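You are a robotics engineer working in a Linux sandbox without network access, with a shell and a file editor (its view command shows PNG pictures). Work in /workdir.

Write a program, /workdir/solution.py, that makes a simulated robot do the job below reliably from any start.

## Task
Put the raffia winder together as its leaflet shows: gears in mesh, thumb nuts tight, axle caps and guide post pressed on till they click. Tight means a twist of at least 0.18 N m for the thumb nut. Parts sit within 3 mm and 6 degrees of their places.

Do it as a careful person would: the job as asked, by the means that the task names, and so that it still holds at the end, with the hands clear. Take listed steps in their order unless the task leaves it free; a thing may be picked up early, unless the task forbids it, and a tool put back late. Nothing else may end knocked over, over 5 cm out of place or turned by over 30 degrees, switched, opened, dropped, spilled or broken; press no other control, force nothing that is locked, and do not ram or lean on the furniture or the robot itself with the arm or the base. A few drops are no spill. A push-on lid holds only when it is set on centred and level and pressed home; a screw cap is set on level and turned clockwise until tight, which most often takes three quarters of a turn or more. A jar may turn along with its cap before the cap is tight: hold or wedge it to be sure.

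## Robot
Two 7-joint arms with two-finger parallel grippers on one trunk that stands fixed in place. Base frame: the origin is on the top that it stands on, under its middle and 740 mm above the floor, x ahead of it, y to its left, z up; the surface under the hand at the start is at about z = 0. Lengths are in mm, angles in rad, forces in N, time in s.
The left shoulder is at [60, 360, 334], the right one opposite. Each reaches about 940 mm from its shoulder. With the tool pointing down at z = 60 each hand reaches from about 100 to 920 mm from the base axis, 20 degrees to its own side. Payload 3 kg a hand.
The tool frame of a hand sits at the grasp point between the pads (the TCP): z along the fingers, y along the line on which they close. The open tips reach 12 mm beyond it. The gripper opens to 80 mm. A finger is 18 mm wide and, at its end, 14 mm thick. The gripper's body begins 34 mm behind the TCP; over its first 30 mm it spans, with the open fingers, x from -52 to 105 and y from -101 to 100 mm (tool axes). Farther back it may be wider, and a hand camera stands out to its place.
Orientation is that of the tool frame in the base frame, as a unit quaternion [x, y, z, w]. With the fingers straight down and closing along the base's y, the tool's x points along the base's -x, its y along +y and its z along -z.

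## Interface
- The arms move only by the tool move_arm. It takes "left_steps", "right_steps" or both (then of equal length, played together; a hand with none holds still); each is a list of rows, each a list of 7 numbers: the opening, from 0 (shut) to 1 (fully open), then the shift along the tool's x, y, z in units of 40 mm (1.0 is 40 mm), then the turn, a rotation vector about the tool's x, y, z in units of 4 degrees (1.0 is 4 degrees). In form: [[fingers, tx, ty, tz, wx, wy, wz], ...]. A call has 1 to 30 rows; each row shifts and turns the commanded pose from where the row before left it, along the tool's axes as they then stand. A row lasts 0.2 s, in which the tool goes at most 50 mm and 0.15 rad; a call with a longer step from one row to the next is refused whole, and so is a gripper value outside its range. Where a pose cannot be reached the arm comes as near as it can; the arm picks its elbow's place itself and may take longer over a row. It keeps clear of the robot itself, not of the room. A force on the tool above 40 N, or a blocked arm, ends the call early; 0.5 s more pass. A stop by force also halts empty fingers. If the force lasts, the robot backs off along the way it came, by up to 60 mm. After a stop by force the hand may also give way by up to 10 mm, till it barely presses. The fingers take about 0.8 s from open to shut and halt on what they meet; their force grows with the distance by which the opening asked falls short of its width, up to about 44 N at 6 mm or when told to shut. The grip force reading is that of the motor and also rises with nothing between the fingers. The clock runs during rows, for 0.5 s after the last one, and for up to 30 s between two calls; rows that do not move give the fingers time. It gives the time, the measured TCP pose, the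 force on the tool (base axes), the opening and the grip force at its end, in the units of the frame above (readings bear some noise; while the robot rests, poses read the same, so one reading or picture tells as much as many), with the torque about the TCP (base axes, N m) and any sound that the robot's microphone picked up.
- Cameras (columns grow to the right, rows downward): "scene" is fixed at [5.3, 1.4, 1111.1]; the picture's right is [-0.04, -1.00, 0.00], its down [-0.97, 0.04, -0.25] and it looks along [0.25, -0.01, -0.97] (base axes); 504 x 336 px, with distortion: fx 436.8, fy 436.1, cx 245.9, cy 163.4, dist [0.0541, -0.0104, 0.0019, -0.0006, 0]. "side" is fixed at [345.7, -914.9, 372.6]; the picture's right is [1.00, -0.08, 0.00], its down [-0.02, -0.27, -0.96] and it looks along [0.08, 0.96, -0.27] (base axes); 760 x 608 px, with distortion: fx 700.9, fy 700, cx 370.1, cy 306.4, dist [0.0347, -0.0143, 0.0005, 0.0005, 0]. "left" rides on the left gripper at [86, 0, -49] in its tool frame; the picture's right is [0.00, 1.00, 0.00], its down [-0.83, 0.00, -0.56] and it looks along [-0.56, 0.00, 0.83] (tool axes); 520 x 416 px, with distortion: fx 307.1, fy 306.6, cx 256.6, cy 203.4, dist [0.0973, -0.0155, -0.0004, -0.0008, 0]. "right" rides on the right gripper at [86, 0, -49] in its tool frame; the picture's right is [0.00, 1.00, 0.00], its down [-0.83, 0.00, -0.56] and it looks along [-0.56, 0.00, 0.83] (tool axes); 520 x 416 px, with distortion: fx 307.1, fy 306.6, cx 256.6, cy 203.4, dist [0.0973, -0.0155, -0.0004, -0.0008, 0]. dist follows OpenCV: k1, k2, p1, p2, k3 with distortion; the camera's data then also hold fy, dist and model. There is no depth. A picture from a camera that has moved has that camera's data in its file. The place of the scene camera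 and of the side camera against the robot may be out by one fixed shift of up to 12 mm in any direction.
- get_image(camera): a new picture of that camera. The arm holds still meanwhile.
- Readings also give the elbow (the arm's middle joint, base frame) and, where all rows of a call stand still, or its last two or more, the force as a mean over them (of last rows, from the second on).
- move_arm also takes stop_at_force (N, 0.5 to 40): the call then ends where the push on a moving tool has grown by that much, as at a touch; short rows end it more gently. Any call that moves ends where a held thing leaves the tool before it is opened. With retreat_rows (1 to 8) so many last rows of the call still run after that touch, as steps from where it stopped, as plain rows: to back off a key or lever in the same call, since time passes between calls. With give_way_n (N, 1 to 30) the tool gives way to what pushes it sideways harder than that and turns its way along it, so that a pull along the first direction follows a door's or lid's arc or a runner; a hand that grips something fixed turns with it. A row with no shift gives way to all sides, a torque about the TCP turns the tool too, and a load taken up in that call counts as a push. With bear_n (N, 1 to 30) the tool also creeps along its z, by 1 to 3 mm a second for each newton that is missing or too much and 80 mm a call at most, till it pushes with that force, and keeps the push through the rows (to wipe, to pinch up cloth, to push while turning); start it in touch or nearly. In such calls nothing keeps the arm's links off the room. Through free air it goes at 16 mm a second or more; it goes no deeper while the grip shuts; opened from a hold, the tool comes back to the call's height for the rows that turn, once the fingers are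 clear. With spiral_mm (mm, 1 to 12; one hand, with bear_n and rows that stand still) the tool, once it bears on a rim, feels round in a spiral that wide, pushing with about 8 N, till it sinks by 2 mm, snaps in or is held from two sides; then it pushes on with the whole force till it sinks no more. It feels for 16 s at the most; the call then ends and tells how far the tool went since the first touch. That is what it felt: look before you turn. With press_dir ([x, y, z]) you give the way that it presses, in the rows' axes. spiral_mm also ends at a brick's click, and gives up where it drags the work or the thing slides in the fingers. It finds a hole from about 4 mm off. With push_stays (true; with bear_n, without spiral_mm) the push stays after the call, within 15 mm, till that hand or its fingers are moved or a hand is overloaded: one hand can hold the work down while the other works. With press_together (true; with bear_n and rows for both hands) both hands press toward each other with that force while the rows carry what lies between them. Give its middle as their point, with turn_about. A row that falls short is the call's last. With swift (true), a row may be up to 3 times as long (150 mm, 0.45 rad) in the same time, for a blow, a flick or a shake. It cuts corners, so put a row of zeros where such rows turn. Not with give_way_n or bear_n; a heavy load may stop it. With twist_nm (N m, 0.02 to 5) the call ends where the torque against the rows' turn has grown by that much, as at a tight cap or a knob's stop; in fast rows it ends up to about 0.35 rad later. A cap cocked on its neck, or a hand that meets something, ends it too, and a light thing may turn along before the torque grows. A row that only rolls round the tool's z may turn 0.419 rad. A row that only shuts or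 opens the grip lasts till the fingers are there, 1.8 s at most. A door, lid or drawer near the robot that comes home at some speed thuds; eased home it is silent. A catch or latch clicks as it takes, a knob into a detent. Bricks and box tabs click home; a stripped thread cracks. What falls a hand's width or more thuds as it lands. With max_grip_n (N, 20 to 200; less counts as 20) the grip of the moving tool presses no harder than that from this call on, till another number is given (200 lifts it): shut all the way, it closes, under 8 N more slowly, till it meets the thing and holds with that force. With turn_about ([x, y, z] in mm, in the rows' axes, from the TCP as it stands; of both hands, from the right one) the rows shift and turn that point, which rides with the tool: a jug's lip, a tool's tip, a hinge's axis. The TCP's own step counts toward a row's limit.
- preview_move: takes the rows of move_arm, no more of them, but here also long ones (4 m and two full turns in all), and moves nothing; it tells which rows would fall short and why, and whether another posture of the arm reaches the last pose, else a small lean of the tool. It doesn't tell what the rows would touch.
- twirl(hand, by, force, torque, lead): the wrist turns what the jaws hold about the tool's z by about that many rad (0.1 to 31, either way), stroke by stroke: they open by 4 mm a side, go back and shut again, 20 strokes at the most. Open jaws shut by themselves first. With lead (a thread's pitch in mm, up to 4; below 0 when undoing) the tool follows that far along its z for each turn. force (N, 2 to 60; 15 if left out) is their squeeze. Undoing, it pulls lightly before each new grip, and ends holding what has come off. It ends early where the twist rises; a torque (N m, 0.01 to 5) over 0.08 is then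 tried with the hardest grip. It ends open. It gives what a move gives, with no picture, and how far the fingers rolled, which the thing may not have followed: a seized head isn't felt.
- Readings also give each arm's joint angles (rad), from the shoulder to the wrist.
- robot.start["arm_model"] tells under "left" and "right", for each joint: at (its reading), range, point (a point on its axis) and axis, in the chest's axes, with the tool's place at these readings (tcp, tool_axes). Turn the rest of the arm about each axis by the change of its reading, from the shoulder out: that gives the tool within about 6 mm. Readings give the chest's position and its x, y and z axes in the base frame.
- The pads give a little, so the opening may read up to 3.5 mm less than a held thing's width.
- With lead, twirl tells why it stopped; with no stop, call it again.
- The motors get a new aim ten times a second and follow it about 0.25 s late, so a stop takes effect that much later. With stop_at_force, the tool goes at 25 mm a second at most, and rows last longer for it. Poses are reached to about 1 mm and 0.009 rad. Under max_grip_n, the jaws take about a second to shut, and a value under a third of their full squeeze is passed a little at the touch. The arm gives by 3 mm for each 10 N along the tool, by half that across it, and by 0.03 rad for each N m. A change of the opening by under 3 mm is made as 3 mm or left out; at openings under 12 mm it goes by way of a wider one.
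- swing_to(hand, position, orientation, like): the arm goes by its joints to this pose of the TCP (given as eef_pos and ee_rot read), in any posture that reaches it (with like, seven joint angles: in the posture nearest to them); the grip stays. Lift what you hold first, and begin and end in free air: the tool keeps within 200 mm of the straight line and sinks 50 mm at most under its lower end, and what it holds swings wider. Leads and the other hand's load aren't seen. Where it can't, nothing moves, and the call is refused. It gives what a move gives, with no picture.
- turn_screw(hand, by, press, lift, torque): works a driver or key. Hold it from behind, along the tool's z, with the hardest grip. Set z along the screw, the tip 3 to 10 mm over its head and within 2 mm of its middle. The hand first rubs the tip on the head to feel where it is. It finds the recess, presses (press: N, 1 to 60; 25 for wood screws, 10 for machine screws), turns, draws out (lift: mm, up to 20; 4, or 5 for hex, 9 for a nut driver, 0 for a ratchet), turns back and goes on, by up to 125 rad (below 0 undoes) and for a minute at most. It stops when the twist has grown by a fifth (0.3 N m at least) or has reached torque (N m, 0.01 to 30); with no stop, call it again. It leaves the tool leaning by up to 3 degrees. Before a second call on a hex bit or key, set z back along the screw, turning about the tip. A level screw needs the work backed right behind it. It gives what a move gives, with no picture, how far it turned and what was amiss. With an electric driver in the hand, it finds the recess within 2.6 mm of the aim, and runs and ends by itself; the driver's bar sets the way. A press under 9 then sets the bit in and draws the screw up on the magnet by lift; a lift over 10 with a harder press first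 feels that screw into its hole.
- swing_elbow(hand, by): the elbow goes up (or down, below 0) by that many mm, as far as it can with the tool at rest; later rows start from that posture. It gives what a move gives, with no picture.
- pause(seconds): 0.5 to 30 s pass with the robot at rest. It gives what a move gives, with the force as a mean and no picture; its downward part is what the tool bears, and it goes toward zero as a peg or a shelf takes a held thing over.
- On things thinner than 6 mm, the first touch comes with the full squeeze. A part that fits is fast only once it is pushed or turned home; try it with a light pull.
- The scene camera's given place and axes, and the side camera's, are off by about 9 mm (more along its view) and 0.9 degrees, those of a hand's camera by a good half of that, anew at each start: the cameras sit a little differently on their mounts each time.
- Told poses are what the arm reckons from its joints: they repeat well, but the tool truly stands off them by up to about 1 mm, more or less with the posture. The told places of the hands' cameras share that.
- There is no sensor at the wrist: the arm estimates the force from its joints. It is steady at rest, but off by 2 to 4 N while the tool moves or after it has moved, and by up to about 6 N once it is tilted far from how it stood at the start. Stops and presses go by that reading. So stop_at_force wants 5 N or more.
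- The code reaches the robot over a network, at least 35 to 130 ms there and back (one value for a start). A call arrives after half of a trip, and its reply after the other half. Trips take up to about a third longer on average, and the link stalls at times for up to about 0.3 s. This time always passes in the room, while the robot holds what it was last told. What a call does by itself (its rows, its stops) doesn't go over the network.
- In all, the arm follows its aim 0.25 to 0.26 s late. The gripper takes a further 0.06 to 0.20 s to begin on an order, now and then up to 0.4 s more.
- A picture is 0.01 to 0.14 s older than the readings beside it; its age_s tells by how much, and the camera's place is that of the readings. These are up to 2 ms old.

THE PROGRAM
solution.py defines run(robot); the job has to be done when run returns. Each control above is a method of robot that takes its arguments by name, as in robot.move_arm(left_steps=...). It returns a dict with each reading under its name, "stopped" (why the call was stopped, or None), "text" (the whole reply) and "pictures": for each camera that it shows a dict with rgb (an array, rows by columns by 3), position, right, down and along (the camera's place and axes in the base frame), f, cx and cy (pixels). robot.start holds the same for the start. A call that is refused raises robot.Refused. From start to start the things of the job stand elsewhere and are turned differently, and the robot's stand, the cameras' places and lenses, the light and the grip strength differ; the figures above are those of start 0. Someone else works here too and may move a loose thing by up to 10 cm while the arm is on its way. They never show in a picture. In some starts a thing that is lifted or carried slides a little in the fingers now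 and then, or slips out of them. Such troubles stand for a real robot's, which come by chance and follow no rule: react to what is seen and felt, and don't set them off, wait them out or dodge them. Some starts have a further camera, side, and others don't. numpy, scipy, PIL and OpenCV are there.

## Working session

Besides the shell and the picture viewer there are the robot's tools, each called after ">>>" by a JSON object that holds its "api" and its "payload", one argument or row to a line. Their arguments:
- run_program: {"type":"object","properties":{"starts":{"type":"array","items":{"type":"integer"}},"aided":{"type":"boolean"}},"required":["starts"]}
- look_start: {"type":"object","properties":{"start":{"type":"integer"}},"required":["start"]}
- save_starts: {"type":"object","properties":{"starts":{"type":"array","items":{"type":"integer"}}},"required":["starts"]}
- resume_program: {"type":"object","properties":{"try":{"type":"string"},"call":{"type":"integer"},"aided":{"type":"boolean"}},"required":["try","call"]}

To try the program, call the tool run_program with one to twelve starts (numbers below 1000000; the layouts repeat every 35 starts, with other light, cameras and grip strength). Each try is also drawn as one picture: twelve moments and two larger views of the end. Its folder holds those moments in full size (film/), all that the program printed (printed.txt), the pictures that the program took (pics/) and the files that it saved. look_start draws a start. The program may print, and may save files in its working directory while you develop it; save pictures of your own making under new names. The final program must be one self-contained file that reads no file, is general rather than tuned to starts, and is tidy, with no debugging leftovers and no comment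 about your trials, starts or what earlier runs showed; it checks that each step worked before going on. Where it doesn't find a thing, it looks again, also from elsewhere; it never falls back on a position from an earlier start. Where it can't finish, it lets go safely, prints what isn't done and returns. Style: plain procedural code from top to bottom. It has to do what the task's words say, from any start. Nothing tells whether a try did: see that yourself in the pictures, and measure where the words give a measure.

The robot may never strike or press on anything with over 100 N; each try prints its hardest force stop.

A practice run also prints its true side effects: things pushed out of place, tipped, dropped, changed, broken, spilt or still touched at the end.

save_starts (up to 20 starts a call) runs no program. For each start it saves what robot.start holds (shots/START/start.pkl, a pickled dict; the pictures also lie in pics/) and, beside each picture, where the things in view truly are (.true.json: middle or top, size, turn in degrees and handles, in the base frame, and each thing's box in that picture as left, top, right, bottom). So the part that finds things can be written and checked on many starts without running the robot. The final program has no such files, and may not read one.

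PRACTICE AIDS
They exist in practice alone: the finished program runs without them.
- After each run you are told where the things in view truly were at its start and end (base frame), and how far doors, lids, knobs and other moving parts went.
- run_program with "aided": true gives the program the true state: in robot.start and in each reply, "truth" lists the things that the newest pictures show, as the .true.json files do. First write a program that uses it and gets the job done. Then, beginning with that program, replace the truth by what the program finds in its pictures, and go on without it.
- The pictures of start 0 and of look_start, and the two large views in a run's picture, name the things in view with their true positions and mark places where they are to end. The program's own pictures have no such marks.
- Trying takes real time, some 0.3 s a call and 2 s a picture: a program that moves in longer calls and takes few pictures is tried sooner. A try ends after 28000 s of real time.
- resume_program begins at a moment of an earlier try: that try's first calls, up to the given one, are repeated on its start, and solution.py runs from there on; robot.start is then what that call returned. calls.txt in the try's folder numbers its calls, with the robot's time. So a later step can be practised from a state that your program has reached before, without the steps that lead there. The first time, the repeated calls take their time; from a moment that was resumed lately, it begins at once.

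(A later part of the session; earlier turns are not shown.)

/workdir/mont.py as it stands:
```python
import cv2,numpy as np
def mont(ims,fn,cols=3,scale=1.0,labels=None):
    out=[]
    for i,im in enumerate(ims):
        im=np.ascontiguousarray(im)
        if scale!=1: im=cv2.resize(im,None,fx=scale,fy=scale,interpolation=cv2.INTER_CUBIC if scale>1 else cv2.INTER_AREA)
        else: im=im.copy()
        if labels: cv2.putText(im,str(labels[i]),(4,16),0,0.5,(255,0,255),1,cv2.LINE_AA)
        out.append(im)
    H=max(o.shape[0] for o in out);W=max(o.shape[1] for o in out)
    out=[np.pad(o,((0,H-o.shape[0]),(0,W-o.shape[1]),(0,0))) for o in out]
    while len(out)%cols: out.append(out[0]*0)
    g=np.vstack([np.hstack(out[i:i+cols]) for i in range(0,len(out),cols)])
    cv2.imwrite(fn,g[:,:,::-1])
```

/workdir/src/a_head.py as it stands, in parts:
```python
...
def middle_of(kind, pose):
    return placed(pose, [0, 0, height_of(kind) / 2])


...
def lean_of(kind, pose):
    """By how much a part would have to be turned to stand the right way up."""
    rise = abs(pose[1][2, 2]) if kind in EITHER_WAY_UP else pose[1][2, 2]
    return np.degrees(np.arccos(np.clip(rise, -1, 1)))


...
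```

```bash
cd /workdir && cat src/g_steps.py; cat mk.py dev.py extra_lay.py extra_drop.py
```

```text
# ------------------------------------------------------------------------------ fitting the parts

def job_for(place, height, yaws=range(0, 360, 15), along=None, **more):
    """Where a part is to sit: on the pin at this place of the base, its underside at this height."""
    seats = [compose(state['kit']['right'], upright([0, place if along is None else along, height], yaw)) for yaw in yaws]
    top = PINS[place][1] if place in PINS else 18
    return {'seats': seats, 'tip': top, 'entry': top, 'lowest': top - PALM_ROOM, 'tilts': (0, 12, 25), **more}


def seat_for(hand, seat):
    """A seat as the given hand finds it."""
    return compose(state['kit'][hand], compose(inverse(state['kit']['right']), seat))


def bring_over(hand, job):
    """Takes the held part to just above its pin and measures part and base there; gives the seat, or None."""
    load = state['load'][hand]
    for _, seat in seat_options(hand, load, job, cloud_of(all_things()), {})[:5]:
        seat = seat_for(hand, seat)
        if travel(hand, hover(seat, load['grip'], job)):
            view = look(hand)
            check_grip(hand, view)
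            held = dict(kind=load['kind'], pose=compose(view['tool'], load['grip']))
            kit, _ = fit_pose([view], 'base', state['kit'][hand], np.array([0.5, 0.5, 0.2, 0, 0, 0.1]),
                              state['fitted'] + state['loose'] + [held])
            return compose(kit, compose(inverse(state['kit'][hand]), seat))
    return None


def underside(hand):
    return placed(tool_pose(hand), state['load'][hand]['grip'][0])[2]


def lower(hand, seat, job):
    """Feels the held part down its pin, circling on the tip and turning on teeth or a square; tells if it is down."""
    grip, twists, spirals = state['load'][hand]['grip'], list(job.get('twists', ())), [2.5, 4]
    above = compose(shifted(seat, UP * (job['entry'] + 4 - seat[0][2])), inverse(grip))
    move(hand, [hover(seat, grip, job)], step=12)
    if not move(hand, [above], step=5, rest=1, stop_at_force=14)['stopped']:
        settle(hand, above)
    depth = tool_at(seat, grip, job['lowest'] + 1.5)[0][2]
    while tool_pose(hand)[0][2] > depth + 3:
        tool = tool_pose(hand)
        move(hand, [shifted(tool, UP * (depth - 1.5 - tool[0][2]))], step=3, stop_at_force=14)
        part = compose(tool_pose(hand), grip)
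        if tool_pose(hand)[0][2] < depth + 3:
            break
        if part[0][2] < job['entry'] - 4 and twists:
            lifted = [shifted(part, 3 * UP), (part[0] + 3 * UP, turn(z=twists.pop(0)) @ seat[1])]
            move(hand, [compose(pose, inverse(grip)) for pose in lifted], step=12, rest=1)
        elif spirals:
            move(hand, [], rest=2, bear_n=9, spiral_mm=spirals.pop(0), press_dir=(-UP @ tool[1]).tolist())
        else:
            move(hand, [shifted(tool_pose(hand), UP * (job['tip'] + 14 - underside(hand)))], step=10)
            return False
    return True


def rolls(opening, *angles):
    """Rows that only roll the tool; positive angles are clockwise from above."""
    return [[opening / 80, 0, 0, 0, 0, 0, angle / 4] for angle in angles]


def screw(hand, seat):
    """Spins a thumb nut down with a light grip, then turns it with a firm one; tells whether it has got tight.

    It is tight when the twist ends two strokes running.
    """
    end = seat[0] + UP * (TIPS - 2), turn(z=-48) @ tool_pose(hand)[1]
    spin = 3 * (rolls(34, 0, -24, -24, -24, -24) + rolls(22.5, 0, 24, 24, 24, 24))
    regrip = rolls(34, 0, -24, -24, 0, 0, 6, 6, 0) + rolls(0, 0, 0, 0)
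    state['opening'][hand], jams = 34, 0

    def play(rows, **options):
        stopped = str(call('move_arm', **{hand + '_steps': rows}, **options)['stopped'] or '')
        tight = 'torque' in stopped and grip_width(hand) > 20
        if stopped or options:
            set_opening(hand, 34)
            move(hand, [end])
        return 'tight' if tight else 'jammed' if stopped else 'free'

    if move(hand, [end], stop_at_force=20)['stopped']:
        return False
    for spins in (8, 1, 1, 1, 1, 2, 2):
        results = [play(spin) for _ in range(spins)]
        for _ in range(2):
            results += [play(regrip), play(rolls(0, *[3] * 12), twist_nm=TIGHT)]
        jams += results.count('jammed')
        if results.count('tight') == 2 or jams > 2:
            break
    return results.count('tight') == 2


def press(hand):
    """Presses the held cap or post on, the second time harder, until it clicks."""
    for force in (22, 34):
        if not state['clicked']:
            move(hand, [shifted(tool_pose(hand), -20 * UP)], step=2, stop_at_force=force)
            move(hand, [], rest=2)


def push_home(hand, top):
    """Presses on the top of a cap or the post with the shut fingertips until it clicks."""
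    above = top + UP * (TIPS + 20), tool_pose(hand)[1]
    set_opening(hand, 0)
    for _ in range(2):
        if not state['clicked']:
            move(hand, [above], step=20, rest=1)
            move(hand, [shifted(above, -42 * UP)], step=4, stop_at_force=39)
            move(hand, [above], step=10)
    move(hand, [shifted(above, 25 * UP)], step=20)
    set_opening(hand, 40)


def on_pin(view, kind, seat, rises):
    """The pose, so far above its seat, at which a view best shows a part on its pin, and its outline's match."""
    yaws = np.linspace(-180, 180, 9) / SHAPES[kind]['teeth'] if 'teeth' in SHAPES[kind] else [0]
    pose, _ = search_pose([view], kind, seat, mesh([0], [0], rises), yaws, all_things())
    freedom = np.array([0.4, 0.4, 0.5, 0, 0, 4 * ('period' in SHAPES[kind])])
    return fit_pose([view], kind, pose, freedom, all_things())


def confirm(hand, kind, seat):
    """Looks whether a part sits on its seat, if need be also from elsewhere, and lists it as fitted if so."""
    for yaws in (None, (0, 40, -40), (-80, 80, -40)):
        view = view_of(seat[0], 220, yaws, (0, -12, 12, 28)) if yaws else look(hand)
        if view:
            pose, match = on_pin(view, kind, seat, range(-2, 3))
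            higher, higher_match = on_pin(view, kind, seat, range(6, 19))
            if match > 0.25 and (match > higher_match - 0.1 or higher[0][2] < seat[0][2] + 4):
                state['fitted'].append(dict(kind=kind, pose=pose, score=match))
                return True
    note_fall(kind, seat[0])
    return False


def put_back(hand):
    """Leaves whatever a hand holds on the nearest free place of the table."""
    load = state['load'][hand]
    if load:
        part = dict(kind=load['kind'], pose=compose(tool_pose(hand), load['grip']))
        set_down(hand, best_spots(part, hand, load, part['pose'][0], lambda left: 0)[1])


def deliver(hand, job):
    """Takes the held part down its pin and lets go; gives where it is, or None if it has had to be put back."""
    for _ in range(2):
        seat = bring_over(hand, job)
        if seat and lower(hand, seat, job):
            if state['load'][hand]['kind'] in PRESSED:
                press(hand)
            return upright(seat[0], yaw_of(let_go(hand)['pose'][1]))
    put_back(hand)
    return None


def caught_by_pin(hand, load, job):
    """The seat of a part that has slipped right above its pin and dropped onto it, or None."""
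    seat = seat_for(hand, job['seats'][0])
    if np.linalg.norm((compose(tool_pose(hand), load['grip'])[0] - seat[0])[:2]) < 8:
        set_opening(hand, min(load['width'] + 8, 80))
        rise(hand, job['tip'])
        if on_pin(look(hand), load['kind'], seat, range(-2, 3))[1] > SURE:
            state['to find'].discard(load['kind'])
            return seat
    return None


def install(kind, job):
    """One attempt to take a part from the table to its seat; tells whether it sits there."""
    hand = fetch(kind, job)
    state['clicked'], load = False, state['load'][hand]
    try:
        seat = deliver(hand, job)
    except Slip:
        seat = caught_by_pin(hand, load, job)
        if not seat:
            raise
    if not seat:
        return False
    tight = kind != 'nut' or screw(hand, seat)
    rise(hand, max(job['tip'], seat[0][2] + height_of(kind)))
    seat = shifted(seat, -UP * job.get('sinks', 0))
    if kind in PRESSED and not state['clicked']:
        push_home(hand, seat[0] + UP * height_of(kind))
    if not tight or kind in PRESSED and not state['clicked']:
        raise Trouble(f'the {kind} does not ' + ('click' if tight else 'get tight'))
    return confirm(hand, kind, seat)


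def fit(kind, job):
    """Fits a part, beginning anew if it jams or is lost on the way."""
    for _ in range(8):
        try:
            if install(kind, job):
                return
        except Slip as slip:
            print(f'Looking for it again: {slip}.')
    raise Trouble(f'the {kind} does not get to its seat')


def yaw_on_base(kind):
    part = next(part for part in state['fitted'] if part['kind'] == kind)
    return yaw_of(state['kit']['right'][1].T @ part['pose'][1])


def meshing_yaws(kind, neighbour):
    """The yaws at which a gear's gaps take the teeth of the gear before it."""
    own, other = (360 / SHAPES[gear]['teeth'] for gear in (kind, neighbour))
    phase = (yaw_on_base(neighbour) + 90) / other
    return 90 + (0.5 - phase + np.arange(SHAPES[kind]['teeth'])) * own


def job_of(kind, place):
    if kind in ('bush', 'spool'):
        return job_for(place, 18)
    if kind == 'small gear':
        return job_for(place, 28, [90, -90])
    if kind == 'middle gear':
        return job_for(place, 28, meshing_yaws(kind, 'small gear'), twists=(2.5, -2.5, 5, -5, 7.5, -7.5, 10, -10))
    if kind == 'large gear':
        yaws = [yaw for yaw in meshing_yaws(kind, 'middle gear') if abs(wrap(yaw, 90)) <= 9]
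        return job_for(place, 28, yaws, twists=(2, -2, 4, -4, 6, -6, 8, -8))
    if kind == 'pillar':
        return job_for(place, 18, entry=52.5)
    if kind == 'guard':
        return job_for(place, 46, [0], along=-53, entry=52.5, lowest=0)
    if kind == 'nut':
        return job_for(place, 58, tilts=(0,), swing=(-48, 48), sinks=6)
    if kind == 'wheel':
        return job_for(place, 53.7, [-90 + wrap(yaw_on_base('large gear'), 90)], twists=(2, -2, 4, -4, 6, -6))
    if kind == 'reel':
        return job_for(place, 53.5, entry=126, twists=(12, 24, 36, 48, 60, 72, 84))
    if kind == 'core':
        return job_for(place, 59, entry=106)
    if kind == 'flange':
        return job_for(place, 107)
    if kind == 'cap':
        return job_for(place, PINS[place][1] - 8, tilts=(0,), lowest=0, sinks=4.5)
    return job_for(place, 4, tilts=(0,), entry=13, sinks=4)


STEPS = [('bush', TALL_AXLE), ('bush', SHORT_AXLE), ('bush', MEDIUM_AXLE), ('small gear', TALL_AXLE),
         ('middle gear', SHORT_AXLE), ('large gear', MEDIUM_AXLE), ('pillar', NEAR_STUD), ('pillar', FAR_STUD),
         ('guard', TALL_AXLE), ('nut', FAR_STUD), ('nut', NEAR_STUD), ('wheel', MEDIUM_AXLE), ('reel', TALL_AXLE),
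         ('core', TALL_AXLE), ('flange', TALL_AXLE), ('cap', TALL_AXLE), ('cap', MEDIUM_AXLE), ('spool', WOODEN_PIN),
         ('post', POST_HOLE)]


def begin(robot):
    state.clear()
    state.update({'robot': robot, 'reading': robot.start, 'fitted': [], 'last seen': {}, 'no good': [], 'mount': {},
                  'fix': dict.fromkeys(HANDS, np.zeros(6)), 'opening': dict.fromkeys(HANDS, 80), 'clicked': False,
                  'load': dict.fromkeys(HANDS), 'parked': dict.fromkeys(HANDS, False), 'fallen': set(),
                  'to find': set()})
    for hand in HANDS:
        state['mount'][hand] = compose(inverse(tool_pose(hand)), make_view(robot.start['pictures'][hand])['told'])


def run(robot):
    begin(robot)
    try:
        survey()
        for kind, place in STEPS:
            fit(kind, job_of(kind, place))
        print('The winder is put together.')
    except (Trouble, robot.Refused) as trouble:
        print(f'Stopped: {trouble}. Not fitted:', ', '.join(kind for kind, _ in STEPS[len(state['fitted']):]))
    for hand, action in itertools.product(HANDS, (put_back, park)):
        try:
            action(hand)
        except (Trouble, robot.Refused) as trouble:
            print(f'While clearing the {hand} hand: {trouble}.')
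# python mk.py [until] [run_dir step] ; extra.py is appended when present and EXTRA=1
import sys,os,base64,pickle
src=''.join(open('src/'+f).read() for f in sorted(os.listdir('src')) if f.endswith('.py'))
if sys.argv[1:2]==['final']: open('solution.py','w').write(src); sys.exit()
until=int(sys.argv[1]) if len(sys.argv)>1 else 99
res=''
if len(sys.argv)>3:
    b=open(f'runs/{sys.argv[2]}/state_{sys.argv[3]}.pkl','rb').read();res=base64.b64encode(b).decode();print('resume at call',pickle.loads(b)['n'])
extra=open('extra.py').read() if os.environ.get('EXTRA') else ''
open('solution.py','w').write(src+extra+open('dev.py').read()+f'\nUNTIL={until}\nRESUME={res!r}\n'+("DEV['verbose']=1\n" if os.environ.get('V') else ''))


# DEV ONLY
import pickle, base64, traceback, time
np.set_printoptions(suppress=True, precision=1, linewidth=200)
DEV = dict(n=0, log=[], tag='', cpu=0)
NAME={'brass bush':'bush','hand wheel':'wheel','card core':'core','top flange':'flange','small raffia spool':'spool','thumb nut':'nut','gear guard':'guard'}
def say(*a):
    with open('dev.txt', 'a') as f: print(f'[{DEV["n"]}]', *a, file=f)
def _wrap(name, after=None, before=None):
    f = globals().get(name)
    if f is None: return
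    def g(*a, **k):
        pre = before(*a, **k) if before else None
        r = f(*a, **k)
        if after: after(r, pre, *a, **k)
        return r
    globals()[name] = g
def _truth(kind, near):
    T = DEV.get('truth') or []
    T = T['things'] if isinstance(T, dict) else T
    L = [x for x in T if NAME.get(x['name'], x['name']) == kind]
    if not L: return None
    x = min(L, key=lambda x: np.linalg.norm(np.array(x['centre']) - near))
    return x
def _err(kind, pose):
    x = _truth(kind, pose[0])
    if x is None: return ''
    c = placed(pose, [0, 0, height_of(kind) / 2])
    s = f'err {c - np.array(x["centre"])} tilt {x["tilt"]}'
    if 'period' in SHAPES[kind]:
        s += f' yawerr {wrap(yaw_of(pose[1]) - x["yaw"] - (11.25 if kind == "middle gear" else 90 if kind == "guard" else 0), 360 / SHAPES[kind].get("teeth", 2 if kind=="guard" else 4)):.1f}'
    return s
def _call(r, pre, control, **k):
    DEV['n'] += 1
    if control == 'get_image':
        DEV['truth'] = r.get('truth')
        DEV['log'].append(dict(name=f'{DEV["n"]} {DEV["tag"]}', hand=k['camera'], pic=r['pictures'][k['camera']], truth=r.get('truth'),
                               r={a: b for a, b in state['reading'].items() if a != 'pictures'},
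                               state=pickle.dumps({a: b for a, b in state.items() if a not in ('robot', 'reading')})))
    elif control == 'preview_move':
        if 'every row' not in r['text']: say('PREVIEW', r['text'][:160].replace('\n', ' '))
    else:
        extra = [l for l in r['text'].split('\n') if not l.startswith(('left_', 'right_', 't:', 'chest', 'left joints', 'right joints', 'stop', 'truth'))]
        h = k.get('hand') or ('left' if 'left_steps' in k else 'right')
        if r['stopped'] or extra or DEV.get('verbose'):
            say(' ', control[:5], h[0], tool_pose(h)[0], 'F', np.array(r[h + '_force']), 'Mz', r[h + '_moment'][2], 'w', r[h + '_grip_width'], '|', (r['stopped'] or '')[11:95], '|', ' '.join(extra)[:300])
        if abs(r[h + '_joint angles'][2]) > 0.9 and abs(DEV.get('q3' + h, 0)) <= 0.9: say('ELBOW', h, np.array(r[h + '_joint angles']), r[h + '_elbow'])
        DEV['q3' + h] = r[h + '_joint angles'][2]
def _d(h, t):
    c = to_polar(h, t); return f'{h[0]}{c[1]:.0f} y{c[3]:.0f} t{c[4]:.0f} ro{c[5]:.0f}'
_wrap('call', _call)
_wrap('pick_up', lambda r, pre, part, hand, tool: say('pick', part['kind'], part['pose'][0], _d(hand, tool), 'score', round(part['score'], 2), r, *(['LEAN', round(lean_of(part['kind'], part['pose']))] if lean_of(part['kind'], part['pose']) > 3 else []), 'w', grip_width(hand), _err(part['kind'], part['pose'])))
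def _cg(r, pre, hand, view):
    load = state['load'][hand]
    if not load: return
    say('grip', np.round(r, 2), 'moved', load['grip'][0] - pre[0], turn_vector(load['grip'][1] @ pre[1].T), _err(load['kind'], compose(view['tool'], load['grip'])))
_wrap('check_grip', _cg, lambda hand, view: state['load'][hand]['grip'])
_wrap('bring_over', lambda r, pre, hand, job: say('over', _d(hand, tool_pose(hand)), *(('seat', r[0], 'shift', (r[0] - job['seats'][0][0])) if r else ('NONE',))))
_wrap('lower', lambda r, pre, hand, seat, job: say('lowered', r, round(underside(hand), 1), 'off', (placed(tool_pose(hand), state['load'][hand]['grip'][0]) - seat[0])[:2]))
def _conf(r, pre, hand, kind, seat):
    say('confirm', r, 'seat yaw', round(yaw_of(seat[1]), 1))
_wrap('on_pin', lambda r, pre, view, kind, seat, rises: say('on pin', r[0][0] - seat[0], 'yaw', round(yaw_of(r[0][1]), 1), 'match', round(r[1], 2), _err(kind, r[0])))
_wrap('confirm', _conf)
_wrap('set_down', lambda r, pre, hand, job: say('set down', r, tool_pose(hand)[0], _d(hand, tool_pose(hand))))
_wrap('find_guard', lambda r, pre, view, near: say('find guard', r[0][0], round(r[1], 2), round(lean_of('guard', r[0])), _err('guard', r[0])))
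_wrap('caught_by_pin', lambda r, *a: say('caught', bool(r)))
_wrap('search_for', lambda r, pre, kinds: len(kinds) == 1 and say('found', [(p['pose'][0].round().tolist(), round(lean_of(p['kind'], p['pose'])), round(float(p['score']), 2), _err(p['kind'], p['pose'])) for p in loose(kinds[0])]), lambda kinds: say('search', [k for k in kinds if missing(k) > 0], [(p['kind'], round(p['score'], 2)) for p in state['loose'] if p['score'] < SURE]))
_wrap('calibrate_hand', lambda r, pre, hand, kit: say('calib', hand, r[0], r[1][0], round(yaw_of(r[1][1]), 2), len(r[2])))
_wrap('survey', lambda r, pre: say('survey', 'leaflet', [local(state['kit']['right'], f['pose'][0]) for f in state['fixed'] if f['kind'] == 'leaflet'], ' '.join(f'{p["kind"]}:{p["score"]:.2f}' for p in state['loose'])))
def _save(i):
    pickle.dump(dict({a: b for a, b in state.items() if a not in ('robot', 'reading')}, n=DEV['n'], i=i), open(f'state_{i}.pkl', 'wb'))
def _fit_before(kind, *a):
    i = len(state['fitted']); _save(i); DEV['tag'] = kind
    say('=====', i, kind, 't', state['reading']['t'])
    if i >= UNTIL: raise KeyboardInterrupt
_wrap('fit', None, _fit_before)
_run = run
def run(robot):
    global survey, STEPS
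    if RESUME:
        saved = pickle.loads(base64.b64decode(RESUME))
        DEV['n'] = saved.pop('n'); STEPS = STEPS[saved.pop('i'):]
        survey = lambda: state.update({'fallen': set(), 'to find': set(), **saved})
        def _begin(robot): state.update(robot=robot, reading=robot.start, clicked=False)
        globals()['begin'] = _begin
    try:
        _run(robot)
    except KeyboardInterrupt:
        pass
    except Exception:
        print(traceback.format_exc()[-1500:])
    finally:
        say('end t', state['reading']['t'], 'cpu', round(time.process_time()))
        pickle.dump(DEV['log'], open('log.pkl', 'wb'))

# DEV: lays small parts on their sides and takes pictures of them
def lay(kind, n):
    global END_TILTS
    keep = END_TILTS
    parts = [p for p in loose(kind) if standing(p)]
    options = [(c, h, t, p) for p in parts for c, h, t in grip_options(p, (-28, 45, 53)) if abs(to_polar(h, t)[4]) > 20]
    for c, hand, tool, part in sorted(options, key=lambda o: o[0])[:3]:
        END_TILTS = (62,) if to_polar(hand, tool)[4] < 0 else (-28,)
        if pick_up(part, hand, tool):
            load = state['load'][hand]; load['standing'] = False
            jobs = best_spots(part, hand, load, part['pose'][0], lambda left: 0)[1]
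            set_down(hand, jobs)
            END_TILTS = keep
            return state['last seen'][kind].copy()
    END_TILTS = keep
_survey = survey
def survey():
    _survey()
    for n, kind in enumerate(LAY):
        DEV['tag'] = 'lay'
        place = lay(kind, n)
        say('LAID', kind, place)
        if place is None: continue
        if PICTURES:
            state['fixed'].append(dict(kind='core', pose=upright(place - 25 * UP)))
            DEV['tag'] = f'lying {kind} {place[0]:.0f} {place[1]:.0f}'
            for d, y in ((300, 0), (200, 50), (200, -50), (260, -80), (160, 10)):
                view_of(place, d, (y, y + 30, y - 30))
        else:
            search_for([state['to find'].pop()])
    if PICTURES: raise KeyboardInterrupt
LAY = ['nut', 'cap', 'pillar', 'bush', 'nut', 'cap']; PICTURES = True

# DEV: lets parts go in mid-carry
DROPS = {'bush': 3, 'pillar': 2, 'nut': 2, 'cap': 2}
_travel = travel
def travel(hand, goal, opening=None):
    load = state['load'][hand]
    key = load and (load['kind'], len(state['fitted']))
    if load and DROPS.get(load['kind']) and load['standing'] and key not in DEV.setdefault('dropped', []):
        DEV['dropped'].append(key)
        DROPS[load['kind']] -= 1
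        rng = np.random.default_rng(int(abs(state['kit']['left'][0][0]) * 1000) + len(state['fitted']))
        cloud = cloud_of(all_things())
        poses = next(routes(hand, tool_pose(hand), goal, grip_width(hand), cloud, load), None)
        if poses:
            k = int(rng.uniform(0, 0.8) * len(poses))
            if k: move(hand, poses[:k])
            here = tool_pose(hand); polar = to_polar(hand, here); tilt = 0
            for tilt in (rng.uniform(45, 70), 45, -35, 30):
                pose = from_polar(hand, [*polar[:4], tilt, 0])
                if strain(hand, pose) < 5 and gaps(hand, pose, 60, cloud, 10, load).min() > 10:
                    move(hand, [pose]); break
            say('DROP', load['kind'], tool_pose(hand)[0], 'kit', local(state['kit'][hand], tool_pose(hand)[0]), round(tilt))
            set_opening(hand, min(load['width'] + 14, 80)); set_opening(hand, 0)
    return _travel(hand, goal, opening)
```

```bash
cd /workdir && cat ds1.py ds2.py tv.py evf.py; sed -n 262,285p src/a_head.py | head -5; sed -n 300,320p src/a_head.py; ls runs | tail -30
```

```text
# labels for the lying parts (multi-view fits) and all candidates with features
from tv import *
def feats(v,kind,pose,others):
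    P,D,share=edges_in(v,kind,pose,others)
    if len(P)<8: return None
    m=edge_match(v,placed(pose,P)[None],D@pose[1].T)[0]
    _,_,g,w=edge_gaps(v,placed(pose,P),D@pose[1].T,2)
    S,E=stripes(kind,local(pose,v['camera'][0]))
    s=edge_match(v,placed(pose,S)[None],E@pose[1].T)[0]
    full=search_pose([v],kind,pose,np.zeros((1,3)),others=others)[1]
    far=search_pose([v],kind,pose,ring(0,0,0,max(height_of(kind),1.5*radius_of(kind)),120)[0],others=others)[1]
    return dict(m=m,crisp=w.mean()/4,s=s,full=full,far=far,colour=colour_match(v,kind,pose,others),share=share,n=len(P))
out=[]
for s in map(int,sys.argv[1:]):
    LL=[l for l in loadlog(f'029_start{s}') if l['name'].split()[1:2]==['lying']]
    for tag in dict.fromkeys(tuple(l['name'].split()[2:]) for l in LL):
        L=[l for l in LL if tuple(l['name'].split()[2:])==tag]; kind=tag[0]
        V=[sview(l) for l in L]; c=np.array([float(tag[1]),float(tag[2]),0]); R=44
        x=nearest_truth(L[1],kind,c)
        if x and np.linalg.norm(c-x['centre'])<70: c=np.array(x['centre'])*[1,1,0]; R=4
        best=max((search_pose([softened(v,1) for v in V],kind,resting(kind,c,turn(z=y)@turn(y=t)),mesh(range(-R,R+1,2),range(-R,R+1,2),[0])) for t in (0,*SHAPES[kind]['lies']) if R>4 or abs(wrap(t-x['tilt'],180 if kind in EITHER_WAY_UP else 360))<30 for y in (range(0,360,15) if t%180 else [0])),key=lambda f:f[1])
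        true,m=fit_pose(V,kind,best[0],np.array([3,3,.5,0,0,5]))
        print(s,kind,middle_of(kind,true),true[1][:,2],round(m,2),flush=True)
        for l in L:
            v=sview(l); state['fallen']={kind}; state['fixed']=[f for f in state['fixed'] if f['kind']!='core']
            others=all_things(*[p for p in state['loose'] if p['kind']==kind]); table=table_map(v)
            H=standing_hints(v,table,kind)+list(fallen_hints(v,table,kind,others))
            H=[h for h in H if colour_match(v,kind,h,others)>0.25 and not any(explained(dict(kind=kind,pose=h,eye=v['camera'][0]),o) for o in others)][:24]
            C=[]
            for i,h in enumerate(H):
                level=bottom_of(kind,h); A=[]
                for tilt in (0,*SHAPES[kind]['lies']):
                    height=middle_of(kind,resting(kind,level*UP,turn(y=tilt)))[2]
                    place=np.append(on_ray(v['camera'][0],middle_of(kind,h),height)[:2],level)
                    pose,_=best_fit(v,kind,[resting(kind,place,turn(z=y)@turn(y=tilt)) for y in (range(0,360,10) if tilt%180 else [0])],others,3+radius_of(kind)/3)
                    f=feats(v,kind,pose,others)
                    if f: A.append(dict(f,pose=pose,tilt=tilt))
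                C.append(A)
            known=[middle_of(kind,p['pose']) for p in state['loose'] if p['kind']==kind]+[np.array([*f['pose'][0][:2],10]) for f in pickle.loads(l['state'])['fixed'] if f['kind']=='core'][:-1]
            out.append(dict(s=s,name=l['name'],kind=kind,true=true,C=C,eye=v['camera'][0],known=known,seen=in_sight(v,middle_of(kind,true)[None],others)[0]))
pickle.dump(out,open(f'ds_{sys.argv[1]}.pkl','wb'))
from tv import *
D=pickle.load(open('ds_39.pkl','rb'))+pickle.load(open('ds_64.pkl','rb'))
for s in (39,46,64,79):
    LL=loadlog(f'029_start{s}')
    for tag in dict.fromkeys(tuple(d['name'].split()[2:]) for d in D if d['s']==s):
        G=[d for d in D if d['s']==s and tuple(d['name'].split()[2:])==tag]
        if tag[0]=='cap' and G[0]['true'][1][2,2]>0.9:
            V=[sview(l) for l in LL if tuple(l['name'].split()[2:])==tag]; c=middle_of('cap',G[0]['true'])*[1,1,0]
            best=max((search_pose(V,'cap',resting('cap',c,turn(z=y)@turn(y=90)),mesh(range(-6,7),range(-6,7),[0])) for y in range(0,360,10)),key=lambda f:f[1])
            true,m=fit_pose(V,'cap',best[0],np.array([3,3,.5,0,0,5])); print(s,middle_of('cap',true),true[1][:,2],m)
            for d in G: d['true']=true
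        if s==64 and tag[0]=='nut' and tag[1]=='449':
            print([nearest_truth(l,'nut',[449,-303,10])['centre'] for l in LL if tuple(l['name'].split()[2:])==tag])
            for d in G: d['skip']=1
D=[d for d in D if 'skip' not in d]
pickle.dump(D,open('ds.pkl','wb'))
for d in D[::4]:
    k=d['kind']; c=middle_of(k,d['true']); lean=lean_of(k,d['true'])
    A=[a for A in d['C'] for a in A if np.linalg.norm(middle_of(k,a['pose'])-c)<8]
    best={}
    for a in A:
        if a['tilt'] not in best or a['full']>best[a['tilt']]['full']: best[a['tilt']]=a
    print(d['s'],k,round(lean),'d%.0f'%np.linalg.norm(d['eye']-c),' | '.join(f"{t}: m{a['m']:.2f} c{a['crisp']:.2f} s{a['s']:.2f} n{a['n']}"+(f" a{np.degrees(np.arccos(np.clip(a['pose'][1][:,2]@d['true'][1][:,2],-1,1))):.0f}" if t%180 else '') for t,a in best.items()))
import os,pickle,json,time,sys
exec(''.join(open('src/'+f).read() for f in sorted(os.listdir('src')) if f.endswith('.py')))
from mont import mont
np.set_printoptions(suppress=True,precision=2,linewidth=200)
def truth(s):
    return json.load(open(f'shots/{s%35}/pics/000_scene.true.json'))['things']
def truekit(s):
    g=[x for x in truth(s) if x['name']=='gear guard'][0];R=turn(z=g['yaw']+90)
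    return np.array([*g['centre'][:2],0])-R@[115,0,0],R
def toolpose(r,h): return np.array(r[h+'_eef_pos'],float),Rotation.from_quat(r[h+'_ee_rot']).as_matrix()
def lview(l):
    h=l['hand']
    v=make_view(l['pic']) if h=='scene' else make_view(l['pic'],toolpose(l['r'],h),l['r'][h+'_grip_width'])
    v['rgb']=l['pic']['rgb'];v['name']=l['name'];v['hand']=h;return v
def draw(v,X,scale=1,col=(0,255,0),im=None):
    if im is None: im=cv2.resize(v['rgb'],None,fx=scale,fy=scale,interpolation=cv2.INTER_CUBIC)
    for u in project(v,X): cv2.circle(im,(int(round((u[0]+.5)*scale-.5)),int(round((u[1]+.5)*scale-.5))),int(scale>1.4),col,-1)
    return im
def drawthing(v,kind,pose,scale=1,im=None,col=(0,255,0)):
    return draw(v,placed(pose,edges_in(v,kind,pose)[0]),scale,col,im)
NAME={'brass bush':'bush','hand wheel':'wheel','card core':'core','top flange':'flange','small raffia spool':'spool','thumb nut':'nut','gear guard':'guard'}
def trueparts(T):
    out=[]
    for x in T:
        k=NAME.get(x['name'],x['name'])
        if k in SHAPES: out.append(dict(kind=k,pose=upright([*x['centre'][:2],x['foot_top_z'][0]],x['yaw']+(11.25 if k=='middle gear' else 90 if k=='guard' else 0)),tilt=x['tilt']))
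    return out
def loadlog(run): return pickle.load(open(f'runs/{run}/log.pkl','rb'))
def sview(l,final=None):
    """view as the program saw it, with state restored"""
    state.clear(); state.update(pickle.loads(l['state'])); state['reading']=l['r']
    if final: state['fix']=final['fix']
    h=l['hand']; v=make_view(l['pic'],opening=l['r'][h+'_grip_width']); v['tool']=compose(v['told'],inverse(state['mount'][h]))
    v=corrected(v,state['fix'][h]); v['rgb']=l['pic']['rgb']; v['name']=l['name']; v['hand']=h; return v
def nview(run,l):
    """view with state restored and the camera calibrated anew"""
    F=pickle.load(open('fix24.pkl','rb'));s=int(run.split('start')[1])
    if not run.startswith('024'): return sview(l)
    v=sview(l,dict(fix={h:F[s,h][0] for h in HANDS}));state['kit']={h:F[s,h][1] for h in HANDS};return v
def crop(v,im,centre,scale,half=110):
    u=(project(v,np.array(centre))*scale).astype(int);h=int(half*scale)
    im=np.pad(im,((h,h),(h,h),(0,0)));u=np.clip(u,0,[im.shape[1]-2*h,im.shape[0]-2*h]);return im[u[1]:u[1]+2*h,u[0]:u[0]+2*h]
def nearest_truth(l,kind,pos):
    T=l['truth'];T=T['things'] if isinstance(T,dict) else T or []
    T=[x for x in T if NAME.get(x['name'],x['name'])==kind]
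    return min(T,key=lambda x:np.linalg.norm(np.array(x['centre'])-pos)) if T else None
# evaluation of sightings of fallen parts on logged views
from tv import *
ims=[]
for run in sys.argv[1:]:
    L=loadlog(run); known=[]
    for l in L:
        v=sview(l); T=l['truth'];T=T['things'] if isinstance(T,dict) else T or []
        for kind in sorted(state.get('fallen',())):
            if kind not in LOOSE or not (loose(kind) or missing(kind)) or any(x and x['kind']==kind for x in state['load'].values()): continue
            tr=[x for x in T if NAME.get(x['name'],x['name'])==kind]
            others=all_things(*[p for p in state['loose'] if p['kind']==kind])
            t0=time.time()
            F=without_rivals([t for t in sightings(v,[kind],others) if bottom_of(kind,t['pose'])>3 or on_free_table(middle_of(kind,t['pose']))])
            out=[]
            for f in F:
                m=middle_of(kind,f['pose']); lean=lean_of(kind,f['pose']); d=np.linalg.norm(m-f['eye'])
                x=min(tr,key=lambda x:np.linalg.norm(m-x['centre'])) if tr else None
                e=np.linalg.norm(m-x['centre']) if x else 999
                if e<15:
                    tl=x['tilt'] if kind not in EITHER_WAY_UP else min(x['tilt'],180-x['tilt'])
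                    x['seen']=1
                    if abs(tl-lean)>20: out.append(f'WRONG({tl}->{lean:.0f} {f["score"]:.2f} d{d:.0f})')
                    elif tl>20: out.append(f'ok({tl} {f["score"]:.2f} d{d:.0f} e{e:.1f})')
                    else: continue
                elif any(p['kind']==kind and p['score']>0.65 and np.linalg.norm(middle_of(kind,p['pose'])-m)<8 for p in state['loose']): continue
                else: out.append(f'FALSE({m.round()} {lean:.0f} {f["score"]:.2f} d{d:.0f})')
                if not out[-1].startswith('ok') : ims.append(crop(v,drawthing(v,kind,f['pose'],4),m,4,25))
            for x in tr:
                c=np.array(x['centre'])
                if 'seen' not in x and 20<x['tilt']<160+20*(kind not in EITHER_WAY_UP)+1 and in_sight(v,c[None]+UP*5,others)[0]:
                    out.append(f'MISS({x["tilt"]} d{np.linalg.norm(c-v["camera"][0]):.0f})'); ims.append(crop(v,cv2.resize(v['rgb'],None,fx=4,fy=4,interpolation=cv2.INTER_CUBIC),c,4,25))
            if out: print(run[4:],l['name'].split()[0],kind,*out,f'{time.time()-t0:.1f}s')
ims=ims[:35]
if ims:
    ims+=[ims[0]*0]*(-len(ims)%7)
    cv2.imwrite('/tmp/a.png',np.vstack([np.hstack(ims[i:i+7]) for i in range(0,len(ims),7)])[...,::-1])
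    a, b = (low - points) / ray, (high - points) / ray
    return np.maximum(np.minimum(a, b).max(1), 0) < np.minimum(np.maximum(a, b).min(1), 1)


def behind_shape(kind, points, eye, grow=-0.3):
        if kind != 'base':
            pieces += [ring(x, y, bottom, radius), ring(x, y, top, radius)]
        toward = eye[:2] - [x, y]
        spread = np.arccos(min(radius / max(np.linalg.norm(toward), 1e-9), 1))
        for angle in np.arctan2(toward[1], toward[0]) + np.array([-spread, spread]):
            foot = [x + radius * np.cos(angle), y + radius * np.sin(angle)]
            pieces.append(line([*foot, bottom], [*foot, top], int(min(1 + (top - bottom) / 3, 10))))
    for bottom, top, half_x, half_y in shape.get('blocks', []):
        pieces += rectangle(top, half_x, half_y)
    if 'socket' in shape:
        pieces += rectangle(*shape['socket'], shape['socket'][1])
    if 'teeth' in shape:
        for z, facing in ((9.4, eye[2] > 9.4), (0, eye[2] < 0)):
            points, directions = tooth_outline(shape['teeth'], z)
            shown = facing | ((np.cross(directions, UP) * unit((eye - points) * [1, 1, 0])).sum(1) > 0.6)
            pieces.append((points[shown], directions[shown]))
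    points, directions = join(pieces)
    end_on = np.abs((directions * unit(eye - points))[:, :2].sum(1)) > 0.85
    shown = ~behind_shape(kind, points, eye) & ~end_on
    return points[shown], directions[shown]

026_start13
026_start14
026_start18
026_start2
026_start23
026_start28
026_start4
026_start5
026_start6
026_start7
026_start8
027_start0
027_start1
027_start9
028_start0
028_start14
028_start15
028_start16
028_start17
028_start18
028_start19
028_start23
028_start28
028_start3
028_start7
028_start8
029_start39
029_start46
029_start64
029_start79
```

```bash
cd /workdir && export OMP_NUM_THREADS=1 OPENBLAS_NUM_THREADS=1 && cat > ds3.py <<'E'
from tv import *
D=pickle.load(open('ds.pkl','rb'))
def sc(a,f):
    return f(a)*min(1,.25+1.25*a['colour'])*min(1,a['share']/.8)
rows=[]
for d in D:
    k=d['kind']; c=middle_of(k,d['true']); lean=lean_of(k,d['true'])
    for A in d['C']:
        for a in A:
            m=middle_of(k,a['pose']); e=np.linalg.norm(m-c)
            ang=np.degrees(np.arccos(np.clip(abs(a['pose'][1][:,2]@d['true'][1][:,2]),0,1)))
            if e<5 and ang<20: lab='T'
            elif e<18: lab='W'
            elif any(np.linalg.norm((m-x)[:2])<22 for x in d['known']): lab='K'
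            else: lab='F'
            rows.append(dict(a,kind=k,lab=lab,d=np.linalg.norm(d['eye']-m),lying=bool(a['tilt']%180),name=(d['s'],d['name'])))
pickle.dump(rows,open('/tmp/rows.pkl','wb'))
for k in ('nut','cap','pillar','bush'):
    for lying in (True,False):
        print(k,'lying' if lying else 'upright')
        for nm,f in (('m',lambda a:a['m']),('crisp',lambda a:a['crisp']),('s',lambda a:a['s']),('full',lambda a:a['full']),('dist',lambda a:a['full']-a['far']),('(full+crisp)/2',lambda a:(a['full']+a['crisp'])/2)):
            o=''
            for lab in 'TWF':
                x=np.array([sc(a,f) for a in rows if a['kind']==k and a['lying']==lying and a['lab']==lab])
                if len(x): o+=f' {lab}({len(x)}) '+str(np.percentile(x,[5,25,50,95] if lab=='T' else [50,90,98,100]))
            print('  %-15s'%nm,o)
E
python ds3.py
```

```text
nut lying
  m                T(43) [0.39 0.47 0.55 0.64] W(25) [0.44 0.5  0.58 0.58] F(663) [0.17 0.36 0.44 0.56]
  crisp            T(43) [0.46 0.52 0.62 0.69] W(25) [0.54 0.65 0.72 0.72] F(663) [0.09 0.22 0.31 0.55]
  s                T(43) [0.39 0.42 0.51 0.68] W(25) [0.43 0.53 0.62 0.62] F(663) [0.   0.14 0.25 0.54]
  full             T(43) [0.43 0.48 0.53 0.62] W(25) [0.42 0.5  0.55 0.55] F(663) [0.13 0.27 0.34 0.41]
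  dist             T(43) [0.2  0.34 0.38 0.47] W(25) [0.3  0.4  0.44 0.44] F(663) [0.01 0.13 0.22 0.36]
  (full+crisp)/2   T(43) [0.48 0.52 0.56 0.64] W(25) [0.51 0.58 0.6  0.6 ] F(663) [0.12 0.24 0.31 0.48]
nut upright
  m                T(18) [0.41 0.63 0.74 0.82] W(124) [0.34 0.42 0.48 0.49] F(1369) [0.05 0.21 0.32 0.54]
  crisp            T(18) [0.35 0.56 0.59 0.79] W(124) [0.26 0.36 0.42 0.44] F(1369) [0.05 0.13 0.22 0.33]
  s                T(18) [-0.24 -0.08 -0.07  0.35] W(124) [0.15 0.32 0.4  0.57] F(1369) [0.   0.17 0.27 0.47]
  full             T(18) [0.41 0.63 0.74 0.82] W(124) [0.34 0.42 0.48 0.49] F(1369) [0.05 0.21 0.32 0.54]
  dist             T(18) [0.34 0.57 0.72 0.88] W(124) [0.25 0.36 0.42 0.44] F(1369) [-0.    0.12  0.24  0.5 ]
  (full+crisp)/2   T(18) [0.38 0.6  0.62 0.81] W(124) [0.3  0.38 0.41 0.42] F(1369) [0.06 0.17 0.26 0.43]
cap lying
  m                T(54) [0.53 0.58 0.65 0.78] W(86) [0.56 0.72 0.8  0.82] F(34) [0.27 0.38 0.45 0.46]
  crisp            T(54) [0.47 0.54 0.6  0.67] W(86) [0.38 0.51 0.54 0.58] F(34) [0.25 0.37 0.39 0.4 ]
  s                T(54) [0.15 0.29 0.47 0.77] W(86) [-0.06  0.14  0.24  0.33] F(34) [0.06 0.17 0.34 0.47]
  full             T(54) [0.5  0.57 0.6  0.78] W(86) [0.52 0.72 0.8  0.82] F(34) [0.24 0.36 0.41 0.46]
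  dist             T(54) [0.36 0.44 0.48 0.68] W(86) [0.4  0.61 0.68 0.69] F(34) [0.06 0.16 0.18 0.21]
  (full+crisp)/2   T(54) [0.55 0.57 0.6  0.66] W(86) [0.44 0.6  0.66 0.67] F(34) [0.26 0.36 0.37 0.39]
cap upright
  m                T(20) [0.72 0.82 0.83 0.85] W(120) [0.57 0.7  0.73 0.76] F(34) [0.21 0.29 0.36 0.45]
  crisp            T(20) [0.6  0.68 0.72 0.76] W(120) [0.39 0.53 0.61 0.61] F(34) [0.24 0.34 0.42 0.43]
  s                T(20) [-0.24 -0.22 -0.15  0.01] W(120) [-0.11  0.43  0.7   0.72] F(34) [-0.12  0.06  0.25  0.26]
  full             T(20) [0.72 0.82 0.83 0.85] W(120) [0.57 0.7  0.73 0.76] F(34) [0.21 0.29 0.36 0.45]
  dist             T(20) [0.59 0.64 0.65 0.69] W(120) [0.46 0.58 0.67 0.69] F(34) [-0.01  0.09  0.15  0.16]
  (full+crisp)/2   T(20) [0.72 0.74 0.76 0.79] W(120) [0.49 0.62 0.65 0.68] F(34) [0.22 0.3  0.38 0.41]
pillar lying
  m                T(42) [0.35 0.48 0.6  0.76] W(13) [0.39 0.46 0.53 0.56] F(184) [0.13 0.37 0.48 0.55]
  crisp            T(42) [0.25 0.4  0.55 0.77] W(13) [0.31 0.44 0.53 0.56] F(184) [0.1  0.23 0.35 0.43]
  s                T(42) [0.2  0.34 0.56 0.8 ] W(13) [0.27 0.7  0.77 0.78] F(184) [0.08 0.27 0.39 0.5 ]
  full             T(42) [0.29 0.49 0.59 0.73] W(13) [0.33 0.51 0.61 0.63] F(184) [0.14 0.29 0.35 0.37]
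  dist             T(42) [0.16 0.29 0.49 0.65] W(13) [0.18 0.43 0.54 0.57] F(184) [0.03 0.13 0.18 0.25]
  (full+crisp)/2   T(42) [0.25 0.46 0.55 0.75] W(13) [0.33 0.45 0.56 0.59] F(184) [0.12 0.25 0.32 0.39]
pillar upright
  m                W(56) [0.21 0.34 0.42 0.44] F(187) [0.11 0.25 0.42 0.54]
  crisp            W(56) [0.26 0.37 0.44 0.5 ] F(187) [0.08 0.2  0.3  0.38]
  s                W(56) [0.03 0.37 0.67 0.67] F(187) [0.   0.17 0.31 0.44]
  full             W(56) [0.21 0.34 0.42 0.44] F(187) [0.11 0.25 0.42 0.54]
  dist             W(56) [0.14 0.26 0.35 0.39] F(187) [-0.    0.12  0.35  0.48]
  (full+crisp)/2   W(56) [0.23 0.35 0.42 0.47] F(187) [0.1  0.21 0.34 0.44]
bush lying
  m                T(30) [0.54 0.57 0.67 0.79] W(8) [0.34 0.38 0.39 0.39] F(8) [0.14 0.18 0.2  0.21]
  crisp            T(30) [0.53 0.62 0.65 0.78] W(8) [0.33 0.41 0.42 0.42] F(8) [0.08 0.17 0.27 0.29]
  s                T(30) [0.48 0.51 0.68 0.8 ] W(8) [0.43 0.54 0.54 0.54] F(8) [0.05 0.12 0.15 0.15]
  full             T(30) [0.59 0.62 0.64 0.75] W(8) [0.37 0.4  0.41 0.42] F(8) [0.13 0.16 0.18 0.18]
  dist             T(30) [0.31 0.42 0.47 0.58] W(8) [0.26 0.28 0.29 0.29] F(8) [-0.01  0.11  0.15  0.16]
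  (full+crisp)/2   T(30) [0.57 0.63 0.66 0.72] W(8) [0.35 0.38 0.39 0.39] F(8) [0.11 0.17 0.22 0.24]
bush upright
  m                T(8) [0.83 0.85 0.87 0.88] W(30) [0.41 0.48 0.56 0.57] F(8) [0.11 0.13 0.13 0.13]
  crisp            T(8) [0.68 0.69 0.7  0.78] W(30) [0.31 0.38 0.4  0.42] F(8) [0.07 0.14 0.17 0.18]
  s                T(8) [-0.12 -0.11 -0.1  -0.08] W(30) [0.13 0.35 0.49 0.51] F(8) [-0.01  0.09  0.1   0.1 ]
  full             T(8) [0.83 0.85 0.87 0.88] W(30) [0.41 0.48 0.56 0.57] F(8) [0.11 0.13 0.13 0.13]
  dist             T(8) [0.83 0.83 0.84 0.92] W(30) [0.31 0.43 0.54 0.55] F(8) [-0.01  0.04  0.06  0.07]
  (full+crisp)/2   T(8) [0.77 0.78 0.79 0.81] W(30) [0.35 0.43 0.48 0.49] F(8) [0.09 0.13 0.15 0.16]
```

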